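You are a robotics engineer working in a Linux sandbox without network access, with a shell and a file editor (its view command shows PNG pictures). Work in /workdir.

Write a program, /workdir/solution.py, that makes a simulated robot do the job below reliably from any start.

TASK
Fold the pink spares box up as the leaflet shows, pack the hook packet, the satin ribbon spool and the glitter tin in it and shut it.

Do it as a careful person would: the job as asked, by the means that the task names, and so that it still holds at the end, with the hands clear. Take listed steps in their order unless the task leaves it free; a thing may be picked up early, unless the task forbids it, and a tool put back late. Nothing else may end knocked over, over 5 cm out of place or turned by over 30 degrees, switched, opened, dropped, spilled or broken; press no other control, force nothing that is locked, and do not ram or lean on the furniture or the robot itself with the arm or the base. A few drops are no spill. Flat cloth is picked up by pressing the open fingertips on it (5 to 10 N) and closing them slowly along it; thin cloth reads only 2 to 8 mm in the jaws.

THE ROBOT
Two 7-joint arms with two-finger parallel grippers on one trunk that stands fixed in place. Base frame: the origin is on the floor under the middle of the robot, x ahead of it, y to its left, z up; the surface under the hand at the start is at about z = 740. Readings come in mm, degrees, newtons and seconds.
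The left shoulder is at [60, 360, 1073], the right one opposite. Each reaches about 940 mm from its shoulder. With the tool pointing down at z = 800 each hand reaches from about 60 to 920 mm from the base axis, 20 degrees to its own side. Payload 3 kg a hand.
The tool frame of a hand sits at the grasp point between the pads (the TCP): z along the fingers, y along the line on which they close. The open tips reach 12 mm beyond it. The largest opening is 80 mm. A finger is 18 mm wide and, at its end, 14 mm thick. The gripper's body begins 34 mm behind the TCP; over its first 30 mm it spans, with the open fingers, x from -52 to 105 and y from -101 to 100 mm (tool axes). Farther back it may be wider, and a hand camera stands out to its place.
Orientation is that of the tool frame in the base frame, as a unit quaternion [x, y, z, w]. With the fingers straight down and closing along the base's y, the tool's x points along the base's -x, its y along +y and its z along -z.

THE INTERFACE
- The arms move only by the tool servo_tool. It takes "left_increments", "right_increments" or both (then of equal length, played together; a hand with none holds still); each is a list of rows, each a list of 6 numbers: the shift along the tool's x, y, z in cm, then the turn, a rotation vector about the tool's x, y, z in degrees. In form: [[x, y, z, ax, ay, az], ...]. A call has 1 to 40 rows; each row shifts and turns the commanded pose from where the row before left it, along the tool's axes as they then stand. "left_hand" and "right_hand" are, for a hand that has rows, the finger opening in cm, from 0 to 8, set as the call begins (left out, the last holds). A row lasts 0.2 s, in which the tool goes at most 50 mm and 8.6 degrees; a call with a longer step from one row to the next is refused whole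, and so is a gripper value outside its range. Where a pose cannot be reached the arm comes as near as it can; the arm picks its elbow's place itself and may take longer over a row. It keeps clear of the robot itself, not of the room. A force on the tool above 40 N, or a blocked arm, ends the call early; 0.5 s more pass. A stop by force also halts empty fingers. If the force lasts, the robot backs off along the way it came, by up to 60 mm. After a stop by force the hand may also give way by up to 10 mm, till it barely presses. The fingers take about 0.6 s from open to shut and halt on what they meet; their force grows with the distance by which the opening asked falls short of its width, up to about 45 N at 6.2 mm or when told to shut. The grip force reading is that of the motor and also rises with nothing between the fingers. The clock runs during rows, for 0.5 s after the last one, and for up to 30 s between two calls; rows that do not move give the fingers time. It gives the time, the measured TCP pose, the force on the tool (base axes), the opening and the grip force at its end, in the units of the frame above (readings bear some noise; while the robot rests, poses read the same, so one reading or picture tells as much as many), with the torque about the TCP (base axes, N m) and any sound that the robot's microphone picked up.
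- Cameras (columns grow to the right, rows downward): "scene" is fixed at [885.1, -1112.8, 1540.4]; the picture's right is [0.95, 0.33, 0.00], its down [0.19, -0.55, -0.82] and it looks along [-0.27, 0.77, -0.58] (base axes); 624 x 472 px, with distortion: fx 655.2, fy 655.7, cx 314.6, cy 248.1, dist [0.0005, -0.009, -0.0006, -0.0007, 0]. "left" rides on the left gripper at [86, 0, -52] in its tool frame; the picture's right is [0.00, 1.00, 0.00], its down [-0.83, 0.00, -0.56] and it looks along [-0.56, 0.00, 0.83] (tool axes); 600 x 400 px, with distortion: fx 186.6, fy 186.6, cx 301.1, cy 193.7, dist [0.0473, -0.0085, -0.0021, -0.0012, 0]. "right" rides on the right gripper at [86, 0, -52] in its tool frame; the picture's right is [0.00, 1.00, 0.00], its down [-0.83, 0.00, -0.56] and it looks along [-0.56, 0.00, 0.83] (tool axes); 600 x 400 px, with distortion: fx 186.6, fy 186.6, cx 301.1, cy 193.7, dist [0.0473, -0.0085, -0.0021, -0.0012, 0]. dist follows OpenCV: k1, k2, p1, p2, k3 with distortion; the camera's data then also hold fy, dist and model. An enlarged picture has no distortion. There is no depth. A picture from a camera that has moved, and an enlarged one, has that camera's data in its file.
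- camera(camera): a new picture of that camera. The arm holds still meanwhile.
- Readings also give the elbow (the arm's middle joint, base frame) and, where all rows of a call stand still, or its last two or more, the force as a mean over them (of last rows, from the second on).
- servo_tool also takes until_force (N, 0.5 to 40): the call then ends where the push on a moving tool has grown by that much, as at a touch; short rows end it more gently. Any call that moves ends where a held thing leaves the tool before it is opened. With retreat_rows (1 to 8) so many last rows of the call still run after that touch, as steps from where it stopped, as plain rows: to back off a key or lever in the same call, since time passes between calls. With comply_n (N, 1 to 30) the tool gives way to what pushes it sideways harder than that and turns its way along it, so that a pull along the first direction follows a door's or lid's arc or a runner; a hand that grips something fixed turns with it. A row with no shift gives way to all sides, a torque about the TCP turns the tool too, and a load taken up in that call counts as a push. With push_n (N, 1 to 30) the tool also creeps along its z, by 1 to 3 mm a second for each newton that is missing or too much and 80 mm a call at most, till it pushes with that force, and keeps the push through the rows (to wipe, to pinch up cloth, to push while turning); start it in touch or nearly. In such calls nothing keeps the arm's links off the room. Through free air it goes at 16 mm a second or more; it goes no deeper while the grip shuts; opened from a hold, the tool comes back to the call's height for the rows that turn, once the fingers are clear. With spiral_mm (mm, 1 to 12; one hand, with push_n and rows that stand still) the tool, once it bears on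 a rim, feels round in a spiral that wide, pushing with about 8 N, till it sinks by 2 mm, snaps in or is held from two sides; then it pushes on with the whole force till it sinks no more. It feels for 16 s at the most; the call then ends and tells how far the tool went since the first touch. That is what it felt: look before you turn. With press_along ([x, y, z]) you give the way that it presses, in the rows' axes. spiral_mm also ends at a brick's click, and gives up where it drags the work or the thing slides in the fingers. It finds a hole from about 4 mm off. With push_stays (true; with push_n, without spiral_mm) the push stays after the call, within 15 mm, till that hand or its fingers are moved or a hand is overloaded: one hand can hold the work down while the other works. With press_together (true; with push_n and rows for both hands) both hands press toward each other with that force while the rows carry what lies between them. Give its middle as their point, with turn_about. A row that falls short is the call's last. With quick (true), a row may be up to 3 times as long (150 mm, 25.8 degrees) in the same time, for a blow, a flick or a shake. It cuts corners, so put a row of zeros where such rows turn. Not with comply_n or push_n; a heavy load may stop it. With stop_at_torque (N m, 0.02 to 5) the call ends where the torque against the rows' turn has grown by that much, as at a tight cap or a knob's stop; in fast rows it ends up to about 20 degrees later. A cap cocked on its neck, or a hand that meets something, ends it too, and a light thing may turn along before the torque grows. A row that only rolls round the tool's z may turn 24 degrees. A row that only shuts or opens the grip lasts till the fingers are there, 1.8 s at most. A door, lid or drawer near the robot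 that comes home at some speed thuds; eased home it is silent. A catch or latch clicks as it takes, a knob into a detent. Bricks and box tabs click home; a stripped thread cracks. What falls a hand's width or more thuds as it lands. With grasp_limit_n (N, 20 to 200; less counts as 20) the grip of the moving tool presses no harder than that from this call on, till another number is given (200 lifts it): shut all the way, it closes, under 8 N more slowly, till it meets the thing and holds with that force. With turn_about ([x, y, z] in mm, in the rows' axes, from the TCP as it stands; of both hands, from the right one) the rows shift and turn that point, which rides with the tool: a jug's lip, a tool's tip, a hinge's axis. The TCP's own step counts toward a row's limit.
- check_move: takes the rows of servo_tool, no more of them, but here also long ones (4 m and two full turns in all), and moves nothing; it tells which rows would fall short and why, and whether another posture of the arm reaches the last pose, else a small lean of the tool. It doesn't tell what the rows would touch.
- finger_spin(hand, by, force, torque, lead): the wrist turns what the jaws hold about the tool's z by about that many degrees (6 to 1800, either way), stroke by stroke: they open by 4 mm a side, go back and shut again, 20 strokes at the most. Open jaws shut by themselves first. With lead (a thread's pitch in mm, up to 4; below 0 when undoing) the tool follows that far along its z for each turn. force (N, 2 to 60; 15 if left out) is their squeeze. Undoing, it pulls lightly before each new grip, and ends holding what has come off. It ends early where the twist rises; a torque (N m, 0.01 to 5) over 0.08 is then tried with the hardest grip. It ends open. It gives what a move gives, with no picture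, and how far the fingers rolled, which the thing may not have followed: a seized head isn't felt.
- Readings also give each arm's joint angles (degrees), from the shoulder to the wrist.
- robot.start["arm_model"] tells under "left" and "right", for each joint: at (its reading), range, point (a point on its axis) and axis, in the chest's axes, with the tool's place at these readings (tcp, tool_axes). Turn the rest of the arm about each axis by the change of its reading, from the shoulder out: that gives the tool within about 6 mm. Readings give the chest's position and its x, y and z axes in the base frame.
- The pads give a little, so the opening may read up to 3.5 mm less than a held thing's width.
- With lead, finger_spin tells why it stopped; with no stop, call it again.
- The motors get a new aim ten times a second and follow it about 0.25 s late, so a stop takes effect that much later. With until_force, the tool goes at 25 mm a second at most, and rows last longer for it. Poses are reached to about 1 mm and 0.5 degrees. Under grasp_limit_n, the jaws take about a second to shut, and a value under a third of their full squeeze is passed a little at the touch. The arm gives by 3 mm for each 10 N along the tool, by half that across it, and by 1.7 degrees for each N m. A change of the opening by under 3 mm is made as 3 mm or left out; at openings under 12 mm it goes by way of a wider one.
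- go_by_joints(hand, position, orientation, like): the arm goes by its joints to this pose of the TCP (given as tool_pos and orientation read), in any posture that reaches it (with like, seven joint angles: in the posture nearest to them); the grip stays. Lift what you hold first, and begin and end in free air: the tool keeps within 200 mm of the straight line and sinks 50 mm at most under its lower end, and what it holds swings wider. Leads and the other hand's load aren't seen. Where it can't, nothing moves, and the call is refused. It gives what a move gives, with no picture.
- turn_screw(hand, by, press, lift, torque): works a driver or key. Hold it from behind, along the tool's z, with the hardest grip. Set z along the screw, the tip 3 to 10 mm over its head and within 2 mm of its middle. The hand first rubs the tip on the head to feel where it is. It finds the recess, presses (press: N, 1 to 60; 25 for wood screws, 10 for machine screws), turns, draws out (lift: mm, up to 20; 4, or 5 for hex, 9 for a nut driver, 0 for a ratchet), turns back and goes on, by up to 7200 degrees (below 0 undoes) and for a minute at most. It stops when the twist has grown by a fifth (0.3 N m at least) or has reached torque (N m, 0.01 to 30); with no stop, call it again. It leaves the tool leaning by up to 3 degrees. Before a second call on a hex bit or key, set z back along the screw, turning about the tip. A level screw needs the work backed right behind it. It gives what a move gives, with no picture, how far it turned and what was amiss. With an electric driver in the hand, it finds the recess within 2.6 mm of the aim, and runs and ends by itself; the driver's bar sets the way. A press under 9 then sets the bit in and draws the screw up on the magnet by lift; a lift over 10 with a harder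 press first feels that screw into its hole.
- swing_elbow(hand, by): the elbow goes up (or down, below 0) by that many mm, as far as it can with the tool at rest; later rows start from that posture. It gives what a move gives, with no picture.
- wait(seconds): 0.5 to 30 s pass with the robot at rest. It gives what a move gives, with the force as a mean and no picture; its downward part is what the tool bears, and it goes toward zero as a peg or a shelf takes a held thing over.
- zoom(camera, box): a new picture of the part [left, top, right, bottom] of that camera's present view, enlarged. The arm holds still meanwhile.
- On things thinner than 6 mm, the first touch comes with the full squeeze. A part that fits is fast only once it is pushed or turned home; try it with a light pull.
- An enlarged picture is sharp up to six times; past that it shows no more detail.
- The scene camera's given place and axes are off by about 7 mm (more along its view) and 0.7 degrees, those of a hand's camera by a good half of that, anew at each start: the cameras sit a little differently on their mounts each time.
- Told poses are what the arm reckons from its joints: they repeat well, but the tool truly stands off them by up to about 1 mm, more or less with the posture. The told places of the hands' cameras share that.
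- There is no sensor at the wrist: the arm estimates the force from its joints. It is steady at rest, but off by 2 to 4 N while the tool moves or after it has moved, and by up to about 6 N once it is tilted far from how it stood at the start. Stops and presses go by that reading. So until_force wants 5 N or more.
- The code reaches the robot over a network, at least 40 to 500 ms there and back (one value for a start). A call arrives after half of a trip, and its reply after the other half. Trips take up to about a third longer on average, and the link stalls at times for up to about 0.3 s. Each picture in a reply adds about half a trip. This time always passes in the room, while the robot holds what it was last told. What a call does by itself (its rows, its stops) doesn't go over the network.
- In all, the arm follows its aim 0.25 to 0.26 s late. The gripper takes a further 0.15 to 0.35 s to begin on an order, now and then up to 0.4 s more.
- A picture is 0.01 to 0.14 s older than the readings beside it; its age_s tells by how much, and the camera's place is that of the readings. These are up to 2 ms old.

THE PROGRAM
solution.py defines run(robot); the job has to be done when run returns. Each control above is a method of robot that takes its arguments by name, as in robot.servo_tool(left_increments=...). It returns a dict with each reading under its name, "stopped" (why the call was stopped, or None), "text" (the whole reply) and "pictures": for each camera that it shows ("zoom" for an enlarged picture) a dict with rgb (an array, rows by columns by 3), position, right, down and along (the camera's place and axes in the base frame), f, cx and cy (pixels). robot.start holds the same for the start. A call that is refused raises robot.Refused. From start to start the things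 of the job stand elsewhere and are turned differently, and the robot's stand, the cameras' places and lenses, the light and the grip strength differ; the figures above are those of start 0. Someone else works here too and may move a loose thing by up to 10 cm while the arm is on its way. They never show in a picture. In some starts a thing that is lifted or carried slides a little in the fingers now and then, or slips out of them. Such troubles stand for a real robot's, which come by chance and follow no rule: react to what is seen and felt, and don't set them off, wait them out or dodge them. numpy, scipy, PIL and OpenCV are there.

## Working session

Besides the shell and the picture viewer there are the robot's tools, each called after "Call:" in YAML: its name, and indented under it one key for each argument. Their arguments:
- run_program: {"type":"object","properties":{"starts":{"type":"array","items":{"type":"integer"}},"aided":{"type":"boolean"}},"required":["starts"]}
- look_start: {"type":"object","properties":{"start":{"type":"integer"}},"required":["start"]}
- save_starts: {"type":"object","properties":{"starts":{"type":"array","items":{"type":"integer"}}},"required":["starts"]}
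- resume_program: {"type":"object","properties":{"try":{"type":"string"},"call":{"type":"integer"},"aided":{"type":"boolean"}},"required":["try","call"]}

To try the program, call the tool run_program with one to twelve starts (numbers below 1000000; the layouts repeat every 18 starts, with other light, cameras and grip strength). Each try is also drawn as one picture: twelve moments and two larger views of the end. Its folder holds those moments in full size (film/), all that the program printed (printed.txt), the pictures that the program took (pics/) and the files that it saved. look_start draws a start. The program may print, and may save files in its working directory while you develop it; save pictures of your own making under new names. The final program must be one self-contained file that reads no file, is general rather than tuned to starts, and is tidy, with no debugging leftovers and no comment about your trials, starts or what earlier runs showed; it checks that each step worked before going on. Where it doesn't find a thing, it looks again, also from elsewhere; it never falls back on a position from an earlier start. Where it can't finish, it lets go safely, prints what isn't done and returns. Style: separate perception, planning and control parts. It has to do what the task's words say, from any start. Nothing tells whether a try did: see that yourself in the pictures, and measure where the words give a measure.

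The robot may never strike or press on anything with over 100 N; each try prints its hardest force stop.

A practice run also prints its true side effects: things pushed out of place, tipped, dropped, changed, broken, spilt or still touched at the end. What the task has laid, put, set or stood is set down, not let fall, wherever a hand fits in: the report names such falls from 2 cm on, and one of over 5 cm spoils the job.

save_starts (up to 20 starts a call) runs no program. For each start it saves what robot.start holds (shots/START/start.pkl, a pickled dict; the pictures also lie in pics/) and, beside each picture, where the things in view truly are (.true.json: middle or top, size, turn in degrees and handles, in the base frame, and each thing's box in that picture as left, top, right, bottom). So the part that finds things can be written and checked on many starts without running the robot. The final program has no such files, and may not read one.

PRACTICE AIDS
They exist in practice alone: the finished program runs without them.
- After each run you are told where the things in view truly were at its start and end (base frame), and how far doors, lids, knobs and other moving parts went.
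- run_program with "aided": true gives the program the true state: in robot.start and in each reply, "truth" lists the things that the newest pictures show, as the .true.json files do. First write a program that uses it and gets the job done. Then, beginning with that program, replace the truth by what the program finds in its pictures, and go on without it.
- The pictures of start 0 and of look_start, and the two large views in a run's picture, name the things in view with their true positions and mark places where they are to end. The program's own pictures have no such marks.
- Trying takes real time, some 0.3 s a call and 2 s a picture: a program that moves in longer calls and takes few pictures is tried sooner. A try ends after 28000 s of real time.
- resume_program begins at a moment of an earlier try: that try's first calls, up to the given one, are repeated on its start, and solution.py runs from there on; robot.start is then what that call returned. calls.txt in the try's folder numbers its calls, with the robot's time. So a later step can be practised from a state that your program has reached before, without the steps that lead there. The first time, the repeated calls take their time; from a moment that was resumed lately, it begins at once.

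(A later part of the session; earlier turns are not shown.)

```bash
cd /workdir && ls && cat src/a_geom.py
```

```text
__pycache__
dev
mk.sh
pics
runs
shots
solution.py
src
start0
"""Folds the pink mailer box, packs three things in it and shuts it (units: mm, degrees, N)."""
import itertools
from collections import namedtuple

import cv2
import numpy as np
from scipy.spatial.transform import Rotation

# ======================================================================== geometry

X, Y, Z = np.eye(3)
HANDS = ('left', 'right')
TABLE_Z = 740.0
TIP = 12.2        # fingertips beyond the TCP
FINGER = 14.0     # thickness of a fingertip
HALF_PAD = 9.0    # half the width of a fingertip


def vec(*v):
    return np.array(v, float)


def unit(v):
    return np.asarray(v, float) / np.linalg.norm(v)


def rot(axis, degrees):
    return Rotation.from_rotvec(unit(axis) * np.radians(degrees)).as_matrix()


def heading(degrees):
    return rot(Z, degrees) @ X


def pointing_down(closing):
    """Tool orientation with the fingers straight down and closing along a level direction."""
    return np.column_stack([np.cross(closing, -Z), closing, -Z])


def leaned(R, toward, degrees):
    """The orientation R with the wrist tipped toward a level direction."""
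    return rot(np.cross(Z, toward), degrees) @ R


def other(hand):
    return 'right' if hand == 'left' else 'left'


def between(a, b, step, turn):
    """Poses from a (left out) to b, no more than step and turn apart."""
    rv = Rotation.from_matrix(a[1].T @ b[1]).as_rotvec()
    n = max(1, int(np.ceil(max(np.linalg.norm(b[0] - a[0]) / step, np.degrees(np.linalg.norm(rv)) / turn) - 1e-6)))
    return [(a[0] + (b[0] - a[0]) * k / n, a[1] @ Rotation.from_rotvec(rv * k / n).as_matrix())
            for k in range(1, n + 1)]


class Unfinished(Exception):
    """The job cannot go on."""


# ======================================================================== the box
# Box frame: origin on the table under the middle of the base, y toward the lid.

CARD = 3.0
Panel = namedtuple('Panel', 'parent hinge out outline')


def _panels():
    def both(half):
        return half + [(-x, y) for x, y in reversed(half)]

    ear = [(88.5, 63.2), (135, 63.2), (135, 103), (125, 122), (88.5, 122)]
    wing = [(82, 123), (98, 129), (110, 140), (119, 155), (124.5, 172), (124.5, 217), (82, 233)]
    table = [('base', None, (0, 0), (0, 1), both([(86.5, -66.5), (86.5, 66.5)])),
             ('front', 'base', (0, -66.5), (0, -1), both([(86, -66.5), (86, -118)])),
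             ('top', 'front', (0, -118), (0, -1), both([(82, -118), (82, -125)])),
             ('inner', 'top', (0, -125), (0, -1), both([(82, -125), (81, -172)])),
             ('back', 'base', (0, 66.5), (0, 1), both([(86, 66.5), (86, 118)])),
             ('lid', 'back', (0, 118), (0, 1), both([(82, 118), (82, 241)])),
             ('flap', 'lid', (0, 241), (0, 1), both([(77, 241), (65.5, 283)]))]
    for s, tag in ((1, '+'), (-1, '-')):
        table += [('side' + tag, 'base', (s * 86.5, 0), (s, 0),
                   [(s * 86.5, -63.2), (s * 137, -63.2), (s * 137, 63.2), (s * 86.5, 63.2)]),
                  ('front ear' + tag, 'side' + tag, (s * 112, -63.2), (0, -1), [(s * x, -y) for x, y in ear]),
                  ('back ear' + tag, 'side' + tag, (s * 112, 63.2), (0, 1), [(s * x, y) for x, y in ear]),
                  ('wing' + tag, 'lid', (s * 82, 195), (s, 0), [(s * x, y) for x, y in wing])]
    return {name: Panel(parent, vec(*hinge, CARD / 2), vec(*out, 0), np.array([(x, y, CARD / 2) for x, y in outline]))
            for name, parent, hinge, out, outline in table}


PANELS = _panels()


def panel_frames(angles):
    """For each panel the motion (R, t) that takes it from the flat blank to where these crease angles put it."""
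    frames = {'base': (np.eye(3), np.zeros(3))}
    for name, panel in PANELS.items():
        if panel.parent:
            R, t = frames[panel.parent]
            axis = np.cross(panel.out, Z)
            fold = cv2.Rodrigues(axis * np.radians(angles.get(name, 0.0)))[0]
            frames[name] = (R @ fold, t + R @ (panel.hinge - fold @ panel.hinge))
    return frames


def distance_to_card(points, angles):
    """Distance from points in the box frame to the nearest panel."""
    nearest = np.full(points.shape[:-1], np.inf)
    for name, (R, t) in panel_frames(angles).items():
        outline = PANELS[name].outline
        flat = (points - t) @ R
        gap = np.maximum(np.maximum(outline.min(0) - flat, flat - outline.max(0)), 0)
        nearest = np.minimum(nearest, np.linalg.norm(gap, axis=-1) - CARD / 2)
    return nearest


class Box:
    """Where the box stands and how far its creases are folded."""

    def __init__(self, x, y, yaw, angles=None, z=TABLE_Z):
        self.origin, self.yaw, self.angles = vec(x, y, z), yaw, dict(angles or {})
        self.R = rot(Z, yaw)

    def to_world(self, points):
        return points @ self.R.T + self.origin

    def from_world(self, points):
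        return (points - self.origin) @ self.R

    def place(self, pose):
        return self.to_world(pose[0]), self.R @ pose[1]


# ======================================================================== the arms

def _hand_balls():
    """Balls (x, y, z, radius in the tool frame) that fill the hand and the link that carries it."""
    balls = [(0, y, 66, 20) for y in range(-81, 82, 18)] + [(0, y, 100, 27) for y in range(-75, 76, 25)]
    balls += [(-39, y, h, 14) for y in (-22, 0, 22) for h in (70, 86)]
    balls += [(96, 0, 77, 19), (70, 0, 90, 8), (48, 0, 100, 8), (0, -62, 163, 28), (0, 80, 140, 20)]
    balls += [(0, 0, h, 46) for h in (160, 195, 230, 265)]
    return np.array([(x, y, TIP - h, r) for x, y, h, r in balls], float)


HAND_BALLS = _hand_balls()
HAND_RADII = HAND_BALLS[:, 3]
ARM_RADII = np.concatenate([HAND_RADII, [55] * 3, [58] * 5, [72, 68, 68, 68]])


class Arm:
    """Kinematics and bulk of one arm. The methods work on stacks of postures."""

    def __init__(self, start, hand):
        model = start['arm_model'][hand]
        chest, at = np.array(start['chest axes'], float).T, np.array(start['chest position'], float)
        self.zero = np.array(model['at'], float)
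        self.low, self.high = np.array(model['range'], float).T
        self.axes = np.array([unit(chest @ a) for a in model['axis']])
        self.points = np.array(model['point'], float) @ chest.T + at
        self.tcp, self.tool = chest @ model['tcp'] + at, chest @ np.array(model['tool_axes'], float).T
        self.cross = np.array([np.cross(np.eye(3), a) for a in self.axes])
        self.shoulder = self.points[0]

    def forward(self, q):
        """TCP, tool axes, and a point and the axis of each joint."""
        turn = np.radians(q - self.zero)[:, :, None, None]
        turns = np.eye(3) + np.sin(turn) * self.cross + (1 - np.cos(turn)) * (self.cross @ self.cross)
        R, t = np.tile(np.eye(3), (len(q), 1, 1)), np.zeros((len(q), 3))
        points, axes = [], []
        for i in range(7):
            points.append(R @ self.points[i] + t)
            axes.append(R @ self.axes[i])
            R = R @ turns[:, i]
            t = points[-1] - R @ self.points[i]
        return R @ self.tcp + t, R @ self.tool, np.stack(points, 1), np.stack(axes, 1)

    def inverse(self, p, R, q, steps, swivel=None):
        """Postures near q that reach the poses, and by how much they miss them."""
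        for step in range(steps):
            tcp, tool, points, axes = self.forward(q)
            error = np.concatenate([(p - tcp) / 300, Rotation.from_matrix(R @ tool.transpose(0, 2, 1)).as_rotvec()], 1)
            Jt = np.concatenate([np.cross(axes, tcp[:, None] - points) / 300, axes], 2)
            J = Jt.transpose(0, 2, 1)
            dq = np.zeros(q.shape + (1,))
            if swivel is not None and step < steps - 4:
                dq[:, 2, 0] = 0.6 * np.radians(swivel - q[:, 2])
            dq = (dq + Jt @ np.linalg.solve(J @ Jt + 1e-3 * np.eye(6), error[..., None] - J @ dq))[..., 0]
            dq *= np.minimum(1, 0.5 / (np.abs(dq).max(1, keepdims=True) + 1e-9))
            q = np.clip(q + np.degrees(dq), self.low, self.high)
        return q, 300 * np.linalg.norm(error, axis=1)

    def postures(self, p, R, swivel):
        """Elbow-up postures for the poses, with the last joint as near to the middle of its range as can be."""
        q = np.tile(vec(0, 20, 0, 120, 0, 45, 0), (len(p), 1))
        q[:, 0] = self.axes[0, 2] * np.degrees(np.arctan2(p[:, 1] - self.shoulder[1], p[:, 0] - self.shoulder[0]))
        _, tool, _, axes = self.forward(q)
        roll = np.degrees(np.arctan2((R[:, :, 0] * tool[:, :, 1]).sum(1), (R[:, :, 0] * tool[:, :, 0]).sum(1)))
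        roll *= (axes[:, 6] * tool[:, :, 2]).sum(1)
        middle = (self.low[6] + self.high[6]) / 2
        q[:, 6] = np.clip((roll - middle + 180) % 360 - 180 + middle, self.low[6], self.high[6])
        return self.inverse(p, R, q, 22, swivel)

    def trip(self, start, end):
        """The tool's poses as the joints go evenly between postures, and the posture that the servo would end in."""
        tcp = self.forward(np.array([start, end]))[0]
        count = int(max(np.abs(end - start).max() / 12, np.linalg.norm(tcp[1] - tcp[0]) / 40)) + 2
        share = (1 - np.cos(np.linspace(0, np.pi, count + 1)[1:])) / 4 + np.linspace(0, 0.5, count + 1)[1:]
        p, R, _, _ = self.forward(start + share[:, None] * (end - start))
        q = start[None]
        for i in range(count):
            q = self.inverse(p[i:i + 1], R[i:i + 1], q, 3)[0]
        return list(zip(p, R)), q[0]

    def margin(self, q):
        """Degrees left to the nearest joint limit or to a stretched elbow."""
        return np.minimum(np.minimum(q - self.low, self.high - q).min(-1), q[..., 3] - 32)

    def balls(self, q):
        """Centres of the balls of ARM_RADII."""
        tcp, tool, points, axes = self.forward(q)
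        elbow, wrist = points[:, 3], points[:, 4]
        links = [wrist + k * axes[:, 5] for k in (-35, 0, 35)]
        links += [wrist - k * axes[:, 4] * np.sign(((wrist - elbow) * axes[:, 4]).sum(1))[:, None]
                  for k in (60, 120, 180, 240, 300)]
        links += [elbow] + [self.shoulder + k * (points[:, 2] - self.shoulder) for k in (0.2, 0.5, 0.8)]
        hand = tcp[:, None] + HAND_BALLS[:, :3] @ tool.transpose(0, 2, 1)
        return np.concatenate([hand, np.stack(links, 1)], 1)


def gap_between(a, b):
    """Least gap between each of the arm sweeps a and each of the arm stands b (stacks of ball centres)."""
    radii = (np.tile(ARM_RADII, a.shape[1])[:, None] + ARM_RADII).astype(np.float32)
    b = b.astype(np.float32)
    bb = (b ** 2).sum(-1)[:, None]
    gaps = []
    for sweep in a.reshape(len(a), -1, 3).astype(np.float32):
        square = (sweep ** 2).sum(-1)[:, None] + bb - 2 * sweep @ b.transpose(0, 2, 1)
        gaps.append((np.sqrt(np.maximum(square, 0)) - radii).min((1, 2)))
    return np.array(gaps)
```

```bash
cd /workdir && cat src/c_plan.py && cat src/d_ctrl.py && cat dev/dbg.py && cat mk.sh && cat dev/x1.py
```

```text
# ======================================================================== planning: strokes
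# A stroke is a list of legs; a leg is one servo call. All poses are in the box frame.

Key = namedtuple('Key', 'p R angles')                       # a pose, and the creases as they stand by then
Leg = namedtuple('Leg', 'keys opening options', defaults=(None, {}))
Way = namedtuple('Way', 'cost legs')                        # one way of making a stroke

HOVER = 125.0
LIFT_OPENING = 50.0


class Crease:
    """A crease of a panel that lies flat on the table."""

    def __init__(self, name, shift=0.0):
        panel = PANELS[name]
        self.name, self.out, self.along = name, panel.out, np.cross(panel.out, Z)
        self.hinge = panel.hinge + shift * self.along
        self.length = ((panel.outline - panel.hinge) @ panel.out).max()

    def direction(self, angle):
        return self.out * np.cos(np.radians(angle)) + Z * np.sin(np.radians(angle))

    def face(self, angle, radius):
        """The point of the panel's outer face at this radius."""
        return self.hinge + radius * self.direction(angle) - CARD / 2 * self.direction(angle + 90)


def key(point, R, spot, angles):
    """The pose that brings a spot of the hand (tool frame) to a point."""
    return Key(point - R @ spot, R, angles)


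def raised(k, height):
    return Key(k.p + height * Z, k.R, k.angles)


def low_corner(R):
    """Where along the tool's x the fingertips are lowest."""
    return -HALF_PAD * np.sign(R[2, 0]) if abs(R[2, 0]) > 0.02 else 0.0


def hold_ways(places, headings, leans, opening=80.0, height=CARD):
    """Ways to press the blank on the table with both fingertips."""
    ways = []
    for (x, y), angle, lean in itertools.product(places, headings, leans):
        R = pointing_down(heading(angle))
        R = leaned(R, R[:, 0], lean)
        down = key(vec(x, y, height), R, vec(low_corner(R), 0, TIP), None)
        ways.append(Way(abs(lean) / 20, [Leg([raised(down, HOVER), raised(down, 22), raised(down, 8),
                                              raised(down, 2), down], opening)]))
    return ways


def slide_ways(grip, shift, turn):
    """Ways to slide the blank over the table under two fingertips, by a shift and a turn about the grip."""
    ways = []
    for angle, lean in itertools.product(range(0, 360, 45), (0, 15, -15)):
        R = pointing_down(heading(angle))
        R = leaned(R, R[:, 0], lean)
        spot = vec(low_corner(R), 0, TIP)
        down = key(grip, R, spot, {})
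        count = int(max(np.linalg.norm(shift) / 10, abs(turn) / 3)) + 2
        keys = [key(grip + share * shift - 3 * Z, rot(Z, share * turn) @ R, spot, {}) for share in np.linspace(0, 1, count)]
        ways.append(Way(abs(lean) / 15, [Leg([raised(down, h) for h in (HOVER, 22, 8, 2, -1, -3, -3)], 80.0), Leg(keys),
                                         Leg([raised(keys[-1], h) for h in (4, 12, HOVER)])]))
    return ways


def lift_legs(crease, flip, sway, peaks, folded):
    """Strokes in which a rubber pad takes a flat panel up by its edge. Each leaves it standing a little higher."""
    upright = leaned(pointing_down(flip * crease.out), crease.along, sway)

    def at(point, tilt, angle):
        R = leaned(upright, crease.out, tilt)
        return key(point, R, vec(low_corner(R), flip * LIFT_OPENING / 2, TIP), folded(angle))

    edge, out = crease.face(0, crease.length), crease.out
    legs, rest = [Leg([at(edge + 12 * out + HOVER * Z, 4, 0), at(edge + 8 * out + 22 * Z, 4, 0)], LIFT_OPENING)], 0.0
    for peak in peaks:
        keys = [at(edge + gap * out + height * Z, 4, rest)
                for gap, height in ((8, 8), (8, 2), (8, -1.5), (7, -1.5), (6, -1.5), (2, -1.5), (-2, -1.5), (-4.5, -1.5),
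                                    (-4.5, -1.5), (-4.5, 0.5), (-4.5, 2.5))]
        depth = crease.face(rest, crease.length)[2]
        for angle in np.arange(rest + 6, peak + 2, 5.0):
            squeeze, tilt = np.interp(angle, (20, 50), (4.5, 1)), np.interp(angle, (25, 55), (4, 15))
            keys.append(at(crease.face(angle, crease.length - squeeze) - depth * Z, tilt, angle))
        rest = max(0.54 * peak - 6, 0)
        keys.append(at(edge + 6 * out + max(0.35 * peak, 8) * Z, 4, rest))
        legs.append(Leg(keys))
    return legs


def push_keys(crease, flip, sway, angles, folded):
    """The closed fingers push a raised panel over with their flat side."""
    upright = leaned(pointing_down(flip * crease.along), crease.along, sway)
    inward = -np.sign(upright[:, 0] @ crease.out)
    keys = []
    for angle in angles:
        tilt = np.interp(angle, (20, 60, 140, 170), (5, 22, 22, 10))
        R = leaned(upright, crease.out, tilt)
        depth = np.interp(angle, (15, 50), (9, 13))
        if angle < 90 - tilt:
            point = crease.face(angle, crease.length) + depth * R[:, 2]
        else:
            point = crease.face(angle, crease.length - depth)
        side = -FINGER * np.sign(R[2, 1]) if sway else 0.0
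        keys.append(key(point, R, vec(inward * HALF_PAD, side, TIP), folded(angle)))
    return keys


def fold_over_ways(name, angles, shifts, peak, dwell):
    """Ways to lift a flat panel and fold it far over, so that it springs back to about upright."""
    def folded(angle):
        return {**angles, name: angle}

    ways = []
    for shift, lift_flip, push_flip, sway in itertools.product(shifts, (1, -1), (1, -1), (0, 15, -15)):
        crease = Crease(name, shift)
        legs = lift_legs(crease, lift_flip, sway, (20, 55), folded)
        push = push_keys(crease, push_flip, 0.6 * sway, np.linspace(20, peak, 18), folded)
        last = legs[-1].keys[-1]
        start = Key(push[0].p + 14 * crease.out, push[0].R, last.angles)
        turn = Key(last.p + 30 * crease.out + 25 * Z, last.R, last.angles)
        back = push_keys(crease, push_flip, 0.6 * sway, np.linspace(peak, 0.54 * peak - 5, 6)[1:], folded)
        legs += [Leg([turn, Key(start.p + 25 * Z, start.R, start.angles)]), Leg([start, start, start], 0),
                 Leg(push, options={'dwell': dwell}), Leg(back + [raised(back[-1], 45), raised(back[-1], HOVER - 30)])]
        ways.append(Way(abs(sway) / 10 + abs(shift) / 40, legs))
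    return ways


def ear_ways(name, angles, peak=140):
    """Ways to sweep an ear inward round its upright crease with the closed fingers."""
    panel = PANELS[name]
    bundle = np.array([(x * HALF_PAD, y * width, TIP - h) for x in (-1, 1) for y in (-1, 1)
                       for width, h in ((FINGER, 0), (FINGER, 17), (22, 30))])
    contact = vec(np.sign(panel.hinge[0]) * 112, panel.hinge[1] + 38 * panel.out[1], 0)
    sweep = []
    for angle in np.linspace(0, peak, 15):
        state = {**angles, name: angle}
        R, t = panel_frames(state)[name]
        sweep.append((R @ contact + t, R[:, 2], state))
    ways = []
    for yaw, (toward, lean) in itertools.product(range(0, 360, 45), [(0, 0)] + [(a, 18) for a in range(0, 360, 90)]):
        R = pointing_down(heading(yaw))
        if lean and abs(R[:, 0] @ heading(toward)) < 0.9:
            continue
        R = leaned(R, heading(toward), lean)

        def at(point, normal, state, gap=0.0):
            reach = ((bundle - TIP * Z) @ R.T @ normal).max()
            return key((point - (reach + gap) * normal) * (1, 1, 0) + 27 * Z, R, TIP * Z, state)

        start = at(*sweep[0], 16)
        back = [at(*s) for s in sweep[-3:5:-2]]
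        ways.append(Way(lean / 12 + (yaw % 90) / 90,
                        [Leg([raised(start, HOVER), raised(start, 30), start], 0),
                         Leg([at(*s) for s in sweep], options={'dwell': 1}),
                         Leg(back + [raised(back[-1], 45), raised(back[-1], HOVER - 20)])]))
    return ways


def front_wall_ways(angles):
    """Ways to raise the front wall, roll the inner wall over the ears and squeeze its tabs home."""
    def folded(front, roll):
        return {**angles, 'front': front, 'top': roll / 2, 'inner': roll / 2}

    def inner_face(front, roll, radius):
        R, t = panel_frames(folded(front, roll))['inner']
        return R @ vec(0, -125 - radius, 0) + t

    arc = [(inner_face(front, roll, radius), folded(front, roll)) for front, roll, radius in
           ((15, 35, 34), (25, 42, 33), (35, 50, 32), (47, 56, 30), (60, 60, 28), (72, 64, 26), (82, 70, 24))]
    over = [(vec(0, y, z), folded(88, roll)) for y, z, roll in ((-46, 66, 82), (-44, 56, 100), (-42, 46, 120),
                                                                (-42, 36, 140), (-42, 28, 150))]
    ways = []
    for flip, shift, sway in itertools.product((1, -1), (0, 35, -35), (0, 14, -14)):
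        crease = Crease('inner')
        crease.hinge = crease.hinge + 3.5 * Y
        crease.length += 3.5
        legs = lift_legs(crease, flip, sway / 2, (25, 40, 60), lambda angle: folded(angle / 6, angle))
        R = leaned(pointing_down(-flip * Y), X, sway)

        def at(point, depth, state):
            return key(point + shift * X, R, vec(0, -flip * depth, TIP), state)

        rest = folded(5, 22)
        start = at(vec(0, -182, 12), 25 + FINGER, rest)
        legs.append(Leg([raised(legs[-1].keys[-1], 30), raised(start, 35), start]
                        + [at(point, 25 + FINGER, state) for point, state in arc]
                        + [at(point, 25, state) for point, state in over], 50))
        shut = folded(90, 180)
        for opening, y, z in ((38, -63, 26), (24, -63, 22), (0, -63, 22)):
            legs.append(Leg([at(vec(0, y, z), 0, shut)] * 4, opening))
        last = legs[-1].keys[-1]
        legs += [Leg([last] * 4, 34), Leg([raised(last, 45), raised(last, HOVER)])]
        ways.append(Way(abs(sway) / 10 + abs(shift) / 40, legs))
    return ways


# ======================================================================== planning: arms

Choice = namedtuple('Choice', 'cost hand legs postures')
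SWIVELS = (0, 35)


def shortfall(gap, least, wanted):
    """A cost that grows as a gap falls below the wanted one, and forbids it under the least."""
    return np.where(gap < least, 100 + least - gap, 4 * (np.maximum(wanted - gap, 0) / (wanted - least)) ** 2)


class Planner:
    """Chooses among ways, hands and postures those that keep clear of limits, card, room and the other arm."""

    def __init__(self, start):
        self.arms = {hand: Arm(start, hand) for hand in HANDS}
        self.obstacles = np.zeros((0, 4))

    def rate(self, hand, box, ways, states=None):
        """All ways in all elbow swivels: their choices, and the balls that the arm sweeps."""
        arm = self.arms[hand]
        keys = [[k for leg in way.legs for k in leg.keys] for way in ways] * len(SWIVELS)
        p = box.to_world(np.array([[k.p for k in row] for row in keys]))
        R = box.R @ np.array([[k.R for k in row] for row in keys])
        swivel = np.repeat(SWIVELS, len(ways))
        q, miss = arm.postures(p[:, 0], R[:, 0], swivel)
        path, balls, card, last = [q], [], np.inf, None
        for i in range(p.shape[1]):
            if i:
                big = np.einsum('nij,nij->n', R[:, i], R[:, i - 1]).min() < 2.5
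                q, error = arm.inverse(p[:, i], R[:, i], q, 9 if big else 3)
                miss = np.maximum(miss, error)
                path.append(q)
            if last is None or i == p.shape[1] - 1 or np.abs(p[:, i] - last).max() > 12:
                last = p[:, i]
                balls.append(arm.balls(q))
                local = box.from_world(balls[-1][:, :len(HAND_RADII)])
                for angles in states or [keys[0][i].angles]:
                    card = np.minimum(card, (distance_to_card(local, angles) - HAND_RADII).min(1))
        path, balls = np.stack(path, 1), np.stack(balls, 1)
        cost = np.array([way.cost for way in ways] * len(SWIVELS)) + swivel / 50 + 100 * (miss > 1.5)
        cost += shortfall(arm.margin(path).min(1), 3, 18) + shortfall(card, -1, 7)
        cost += shortfall((balls[..., 2] - ARM_RADII).min((1, 2)) - box.origin[2], 21, 30)
        cost += shortfall(self.room_gap(balls), 5, 35)
        return [Choice(c, hand, ways[i % len(ways)].legs, path[i]) for i, c in enumerate(cost)], balls

    def room_gap(self, balls):
        gap = np.full(len(balls), np.inf)
        for *centre, radius in self.obstacles:
            gap = np.minimum(gap, (np.linalg.norm(balls - centre, axis=-1) - ARM_RADII).min((1, 2)) - radius)
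        return gap

    def best(self, hand, box, ways, count, states=None):
        choices, balls = self.rate(hand, box, ways, states)
        order = np.argsort([c.cost for c in choices])[:count]
        return [choices[i] for i in order], balls[order]

    def alone(self, box, ways, hands=HANDS):
        return min((self.best(hand, box, ways, 1)[0][0] for hand in hands), key=lambda c: c.cost)

    def pair(self, box, works, holds, present=None):
        """The best stroke together with the best hold for the other hand. A present hold is kept if it serves."""
        keys = [k for leg in works[0].legs for k in leg.keys]
        states = [k.angles for k in keys[::max(1, len(keys) // 10)]]
        found = []
        for hand in HANDS:
            strokes, sweeps = self.best(hand, box, works, 24)
            grips, stands = self.best(other(hand), box, holds, 40, states)
            stands = stands[:, -1]
            if present is not None and present.hand != hand:
                grips = [c._replace(cost=c.cost - 3) if c.legs is present.legs else c for c in grips]
            gaps = gap_between(sweeps, stands)
            cost = np.add.outer([c.cost for c in strokes], [c.cost for c in grips]) + 2 * shortfall(gaps, 8, 35)
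            i, j = np.unravel_index(cost.argmin(), cost.shape)
            found.append((cost[i, j], strokes[i], grips[j], gaps[i, j]))
        return min(found, key=lambda f: f[0])

    def park(self, hand, q):
        """A posture high up on the arm's own side, with the hand turned as it is in q."""
        return vec(8, -20, 0, 137, 0, 63, np.clip(q[6], -180, 90))

    def trip_gap(self, hand, start, end, others, box):
        """How near the arm comes to anything as its joints go from one posture to another."""
        q = start + np.linspace(0, 1, 14)[1:, None] * (end - start)
        balls = self.arms[hand].balls(q)
        stand = self.arms[other(hand)].balls(others[None])
        card = distance_to_card(box.from_world(balls[:, :len(HAND_RADII)]), box.angles) - HAND_RADII
        return min(gap_between(balls[None], stand)[0, 0], self.room_gap(balls[None])[0], card.min() + 10)

    def route(self, box, now, goals):
        """Trips (hand, posture) that bring each hand in turn to the start of its choice."""
        first = goals[0].hand
        best = None
        for parked in ((), (other(first),), (first,), (other(first), first), (first, other(first))):
            if any(now[hand] is None for hand in parked):
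                continue
            at = {hand: q if q is not None else goals[0].postures[-1] for hand, q in now.items()}
            trips = [(hand, self.park(hand, at[hand]), None) for hand in parked]
            trips += [(goal.hand, goal.postures[0], goal) for goal in goals]
            gap = np.inf
            for hand, q, goal in trips:
                gap = min(gap, self.trip_gap(hand, at[hand], q, at[other(hand)], box))
                at[hand] = q
                if goal is not None:
                    sweep = self.arms[hand].balls(goal.postures[::3])
                    gap = min(gap, 15 + gap_between(sweep[None], self.arms[other(hand)].balls(at[other(hand)][None]))[0, 0])
                    at[hand] = goal.postures[-1]
            score = min(gap, 25) - 2 * len(parked)
            if best is None or score > best[0]:
                best = score, trips
        return best[1]


# ======================================================================== control

class Hands:
    """Moves the arms and keeps their latest readings."""

    def __init__(self, robot, planner):
        self.robot, self.planner = robot, planner
        self.reading = dict(robot.start)
        self.aim = {hand: self.pose(hand) for hand in HANDS}
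        self.holding = None

    def note(self, reply):
        self.reading.update(reply)
        return reply

    def pose(self, hand):
        return (np.array(self.reading[hand + '_tool_pos'], float),
                Rotation.from_quat(self.reading[hand + '_orientation']).as_matrix())

    def joints(self, hand):
        return np.array(self.reading[hand + '_joint angles'], float)

    def force(self, hand):
        return np.array(self.reading[hand + '_ft_force'], float)

    def wait(self, seconds):
        self.note(self.robot.wait(seconds=seconds))

    def servo(self, hand, poses, opening=None, step=36, turn=8, **options):
        """Takes a hand through poses (base frame). Tells whether it got to the last one."""
        path = [self.aim[hand]]
        for pose in poses:
            path += between(path[-1], pose, step, turn)
        rows = [[*(a[1].T @ (b[0] - a[0]) / 10), *Rotation.from_matrix(a[1].T @ b[1]).as_rotvec(degrees=True)]
                for a, b in zip(path, path[1:])]
        if opening is not None:
            options[hand + '_hand'] = opening / 10
        for first in range(0, len(rows), 40):
            options[hand + '_increments'] = np.array(rows[first:first + 40]).tolist()
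            reply = self.note(self.robot.servo_tool(**options))
            if reply['stopped'] or any('out of reach' in name for name in reply):
                self.aim[hand] = self.pose(hand)
                return False
        self.aim[hand] = path[-1]
        return True

    def go(self, hand, q):
        """Takes an arm to a posture. The servo does not steer the elbow, so that is set on the way if need be."""
        arm = self.planner.arms[hand]
        poses, reached = arm.trip(self.joints(hand), q)
        if np.abs(reached - q).max() > 14:
            for share in (0.6, 0.3, 0.0):
                waypoint = q + (1 - share) * (self.planner.park(hand, q) - q) * vec(1, 1, 0, 1, 0, 1, 0)
                if self.go_by_joints(hand, waypoint):
                    break
            poses, reached = arm.trip(self.joints(hand), q)
        return self.servo(hand, poses, step=60, turn=16, quick=True)

    def go_by_joints(self, hand, q):
        p, R, _, _ = self.planner.arms[hand].forward(q[None])
        try:
            reply = self.note(self.robot.go_by_joints(hand=hand, position=p[0].tolist(), like=q.tolist(),
                                                      orientation=Rotation.from_matrix(R[0]).as_quat().tolist()))
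        except self.robot.Refused:
            return False
        self.aim[hand] = self.pose(hand) if reply['stopped'] else (p[0], R[0])
        return True

    def follow(self, hand, box, legs):
        for leg in legs:
            options = dict(leg.options)
            dwell = options.pop('dwell', 0)
            if not self.servo(hand, [box.place(k) for k in leg.keys], leg.opening, **options):
                return False
            if dwell:
                self.wait(dwell)
        return True

    def hold(self, box, choice):
        """Presses the blank on the table and leaves the push standing."""
        hand = choice.hand
        self.follow(hand, box, choice.legs)
        down = self.aim[hand][1].T @ -Z
        self.servo(hand, [self.aim[hand]] * 4, push_n=22, push_stays=True, press_along=down.tolist())
        self.holding = choice

    def let_go(self):
        if self.holding is not None:
            hand, self.holding = self.holding.hand, None
            p, R = self.aim[hand]
            self.servo(hand, [(p + height * Z, R) for height in (8, 20, HOVER)])
            self.aim[hand] = self.pose(hand)

# ---- development helpers
np.set_printoptions(precision=1,suppress=True,linewidth=220)
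NAMES={'left side':'side-','right side':'side+','left front ear':'front ear-','right front ear':'front ear+','left back ear':'back ear-','right back ear':'back ear+','front wall':'front','wall top':'top','inner wall':'inner','back wall':'back','lid':'lid','lid flap':'flap','left lid wing':'wing-','right lid wing':'wing+'}
class Spy:
    """wraps robot: logs calls, keeps the truth"""
    def __init__(s,robot): s.last={}; s.fresh={}; s.r=robot; s.start=robot.start; s.Refused=robot.Refused; s.T={}; s.n=0; s.take(robot.start); s.scene=robot.start.get('pictures',{}).get('scene')
    def take(s,r):
        s.last={**s.last,**r}; tr=r.get('truth')
        if tr:
            things=tr['things'] if isinstance(tr,dict) and 'things' in tr else tr
            if isinstance(things,dict): things=[t for v in things.values() for t in (v['things'] if isinstance(v,dict) else v)]
            s.fresh={}
            for t in things:
                n=t['name'].replace('pink spares box ',''); s.T[NAMES.get(n,n)]=t; s.fresh[NAMES.get(n,n)]=t
    def angles(s,fresh=True): return {k:t['now'] for k,t in (s.fresh if fresh else s.T).items() if 'now' in t}
    def ang(s): return ' '.join(f'{k.replace("front ear","fe").replace("back ear","be")}={v:.0f}' for k,v in sorted(s.angles().items()) if abs(v)>1) if hasattr(s,'fresh') else ''
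    def box(s):
        t=s.T['pink spares box']; b=Box(*t['centre'][:2],t['yaw'],s.angles(False))
        A=[];B=[]
        for n,(R,tt) in panel_frames(b.angles).items():
            if n in s.fresh and n in('side+','side-','front','back','lid','flap','top','inner') and 'pink spares box' in s.fresh and (PANELS[n].parent=='base' or PANELS[n].parent in s.fresh): A.append((R@PANELS[n].hinge+tt)[:2]); B.append(s.fresh[n]['pivot'][:2])
        if len(A)>=2:
            A=np.array(A+[[0,0]]);B=np.array(B+[t['centre'][:2]]); a=A-A.mean(0); c=B-B.mean(0)
            yaw=np.degrees(np.arctan2((a[:,0]*c[:,1]-a[:,1]*c[:,0]).sum(),(a*c).sum())); o=B.mean(0)-rot(Z,yaw)[:2,:2]@A.mean(0)
            b=Box(*o,yaw,b.angles)
        return b
    def __getattr__(s,name):
        f=getattr(s.r,name)
        def call(**k):
            s.n+=1
            try: r=f(**k)
            except s.Refused as e:
                print(s.n,name,'REFUSED',e,file=open('log.txt','a')); raise
            s.take(r)
            if name=='camera' and k['camera']=='scene': s.scene=r['pictures']['scene']
            if name not in('camera','zoom','check_move'):
                h=k.get('hand') or ('left' if 'left_increments' in k else 'right')
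                extra=[e for e in r['text'].split('chest axes')[-1].split('\n')[1:] if e and not e.startswith(('stops so far','truth'))]
                bx=s.T.get('pink spares box',{})
                print(s.n,f"{r['time']:.0f}s",name[:5],h[0],len(k.get(h+'_increments',[])),np.array(r[h+'_tool_pos']),'F',np.array(r[h+'_ft_force']).round(),'w',r[h+'_grip_width'],(r['stopped'] or '')[:70],*[e[:150] for e in extra if e[:20]!=(r['stopped'] or '')[:20]],*[str(v)[:120] for kk,v in r.items() if 'out of reach' in kk],'|',bx.get('centre'),bx.get('yaw'),bx.get('tilt') or '',s.ang(),file=open('log.txt','a'))
            return r
        return call
    def say(s,*a): print('#',*a,file=open('log.txt','a'))
    def shot(s,P,half=150):
        if s.scene is None: s.camera(camera='scene')
        p=s.scene; d=np.asarray(P)-p['position']; z=d@p['along']; u=p['f']*(d@p['right'])/z+p['cx']; v=p['f']*(d@p['down'])/z+p['cy']; k=half*p['f']/z
        H,W=p['rgb'].shape[:2]; u=np.clip(u,k*1.3,W-k*1.3); v=np.clip(v,k,H-k)
        return s.zoom(camera='scene',box=[int(u-k*1.3),int(v-k),int(u+k*1.3),int(v+k)])
class Lab:
    def __init__(s,robot,n=1):
        import pickle
        s.spy=Spy(robot); st=dict(robot.start)
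        if 'arm_model' not in st: st={**st,**MODEL}
        s.P=Planner(st); s.H=Hands(s.spy,s.P); s.angles={}
    def box(s):
        b=s.spy.box(); b.angles={**s.angles,**s.spy.angles()}; s.angles=b.angles; return b
    def bring(s,box,goals):
        H=s.H; now={h:(None if H.holding is not None and H.holding.hand==h else H.joints(h)) for h in HANDS}
        if H.holding is not None:
            trips=[(goals[0].hand,goals[0].postures[0],goals[0])]
            if s.P.trip_gap(goals[0].hand,H.joints(goals[0].hand),goals[0].postures[0],H.joints(H.holding.hand),box)<12: trips=[(goals[0].hand,s.P.park(goals[0].hand,goals[0].postures[0]),None)]+trips
        else: trips=s.P.route(box,now,goals)
        for h,q,g in trips:
            H.go(h,q)
            if g is not None and g is not goals[-1]: H.hold(box,g)
    def setup(s,name,works,holds):
        box=s.box(); H=s.H; c,w,h,gap=s.P.pair(box,works,holds,H.holding)
        s.spy.say(name,f'cost {c:.1f} gap {gap:.0f}',w.hand,f'{w.cost:.1f} {h.cost:.1f}','hold',h.legs[0].keys[-1].p,h.legs[0].keys[-1].R[:,0])
        if H.holding is not None and h.legs is H.holding.legs and h.hand==H.holding.hand: s.bring(box,[w])
        else: H.let_go(); s.bring(box,[h,w])
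        return w
    def do(s,name,works,holds,shots=(),at=(0,0,30),half=130):
        w=s.setup(name,works,holds); s.run(w,shots,at,half); return w
    def run(s,w,shots=(),at=(0,0,30),half=130):
        box=s.box()
        for i,leg in enumerate(w.legs):
            if not s.H.follow(w.hand,box,[leg]): s.spy.say('LEG FAILED',i)
            if i in shots or i-len(w.legs) in shots: s.spy.shot(box.to_world(np.array(at,float)),half)
MODEL={'arm_model': {'left': {'at': [17.82, 6.24, 4.09, 116.64, -0.53, 57.13, 22.16], 'range': [[-164.0, 164.0], [-99.0, 99.0], [-164.0, 164.0], [6.0, 174.0], [-164.0, 164.0], [-33.0, 179.0], [-209.0, 119.0]], 'point': [[60.0, 360.0, 0.0], [60.0, 360.0, 0.0], [92.7, 349.5, 314.1], [168.8, 318.9, 305.2], [509.2, 181.0, 166.1], [509.2, 181.0, 166.1], [590.7, 147.8, 59.2]], 'axis': [[0.0, 0.0, -1.0], [0.306, 0.952, 0.0], [-0.1034, 0.0332, -0.9941], [0.3727, 0.9279, -0.0077], [-0.7779, 0.3169, 0.5426], [0.3773, 0.9261, 0.0], [-0.0002, 0.0001, 1.0]], 'slides': [False, False, False, False, False, False, False], 'tcp': [590.8, 147.8, -40.8], 'tool_axes': [[-1.0, 0.0002, -0.0002], [0.0002, 1.0, -0.0001], [0.0002, -0.0001, -1.0]]}, 'right': {'at': [1.05, -21.38, 4.82, 140.98, 2.03, 60.38, 4.56], 'range': [[-164.0, 164.0], [-99.0, 99.0], [-164.0, 164.0], [6.0, 174.0], [-164.0, 164.0], [-33.0, 179.0], [-209.0, 119.0]], 'point': [[60.0, -360.0, 0.0], [60.0, -360.0, 0.0], [-55.2, -362.1, 294.2], [21.2, -353.8, 324.2], [394.3, -321.2, 205.9], [394.3, -321.2, 205.9], [482.0, -314.3, 98.9]], 'axis': [[0.0, 0.0, 1.0], [-0.0183, 0.9998, 0.0], [-0.3645, -0.0067, 0.9312], [-0.0965, 0.9949, -0.0306], [0.8664, 0.0688, -0.4946], [-0.0791, 0.9969, 0.0001], [-0.0005, 0.0001, -1.0]], 'slides': [False, False, False, False, False, False, False], 'tcp': [481.9, -314.3, -1.1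], 'tool_axes': [[-1.0, 0.0004, 0.0005], [0.0004, 1.0, 0.0001], [-0.0005, 0.0001, -1.0]]}}, 'chest axes': [[1.0, -0.0002, 0.0], [0.0002, 1.0, 0.0], [0.0, 0.0, 1.0]], 'chest position': [0.1, -0.0, 1072.8]}
#!/bin/bash
cd /workdir; cat src/[a-d]_*.py dev/dbg.py "$@" > solution.py; python3 -m py_compile solution.py
def run(robot):
    L=Lab(robot); A=lambda: dict(L.box().angles)
    box=L.box(); w=L.P.alone(box,slide_ways(vec(0,20,CARD),vec(0,65,0),-5)); L.bring(box,[w]); L.run(w)
    b2=L.box(); L.spy.say('slid',box.from_world(b2.origin),b2.yaw-box.yaw)
    for s,t in((1,'+'),(-1,'-')):
        L.do('side'+t,fold_over_ways('side'+t,A(),(0,25,-25),133,12),hold_ways([(-s*58,y) for y in(-20,0,20)],(90,270),(0,10,-10,20,-20)))
        if L.box().angles['side'+t]<50: return
    back=hold_ways([(x,y) for x in(-30,30) for y in(95,130)],range(0,360,90),(0,20,-20))
    for t in '-+':
        L.do('front ear'+t,ear_ways('front ear'+t,A()),back)
    L.spy.shot(L.box().to_world(vec(0,-50,30)),130)
    L.do('front',front_wall_ways(A()),hold_ways([(x,92) for x in(-56,56,0)],(90,270),(0,10,-10)),shots=(3,4,7,9),at=(0,-60,30))
```

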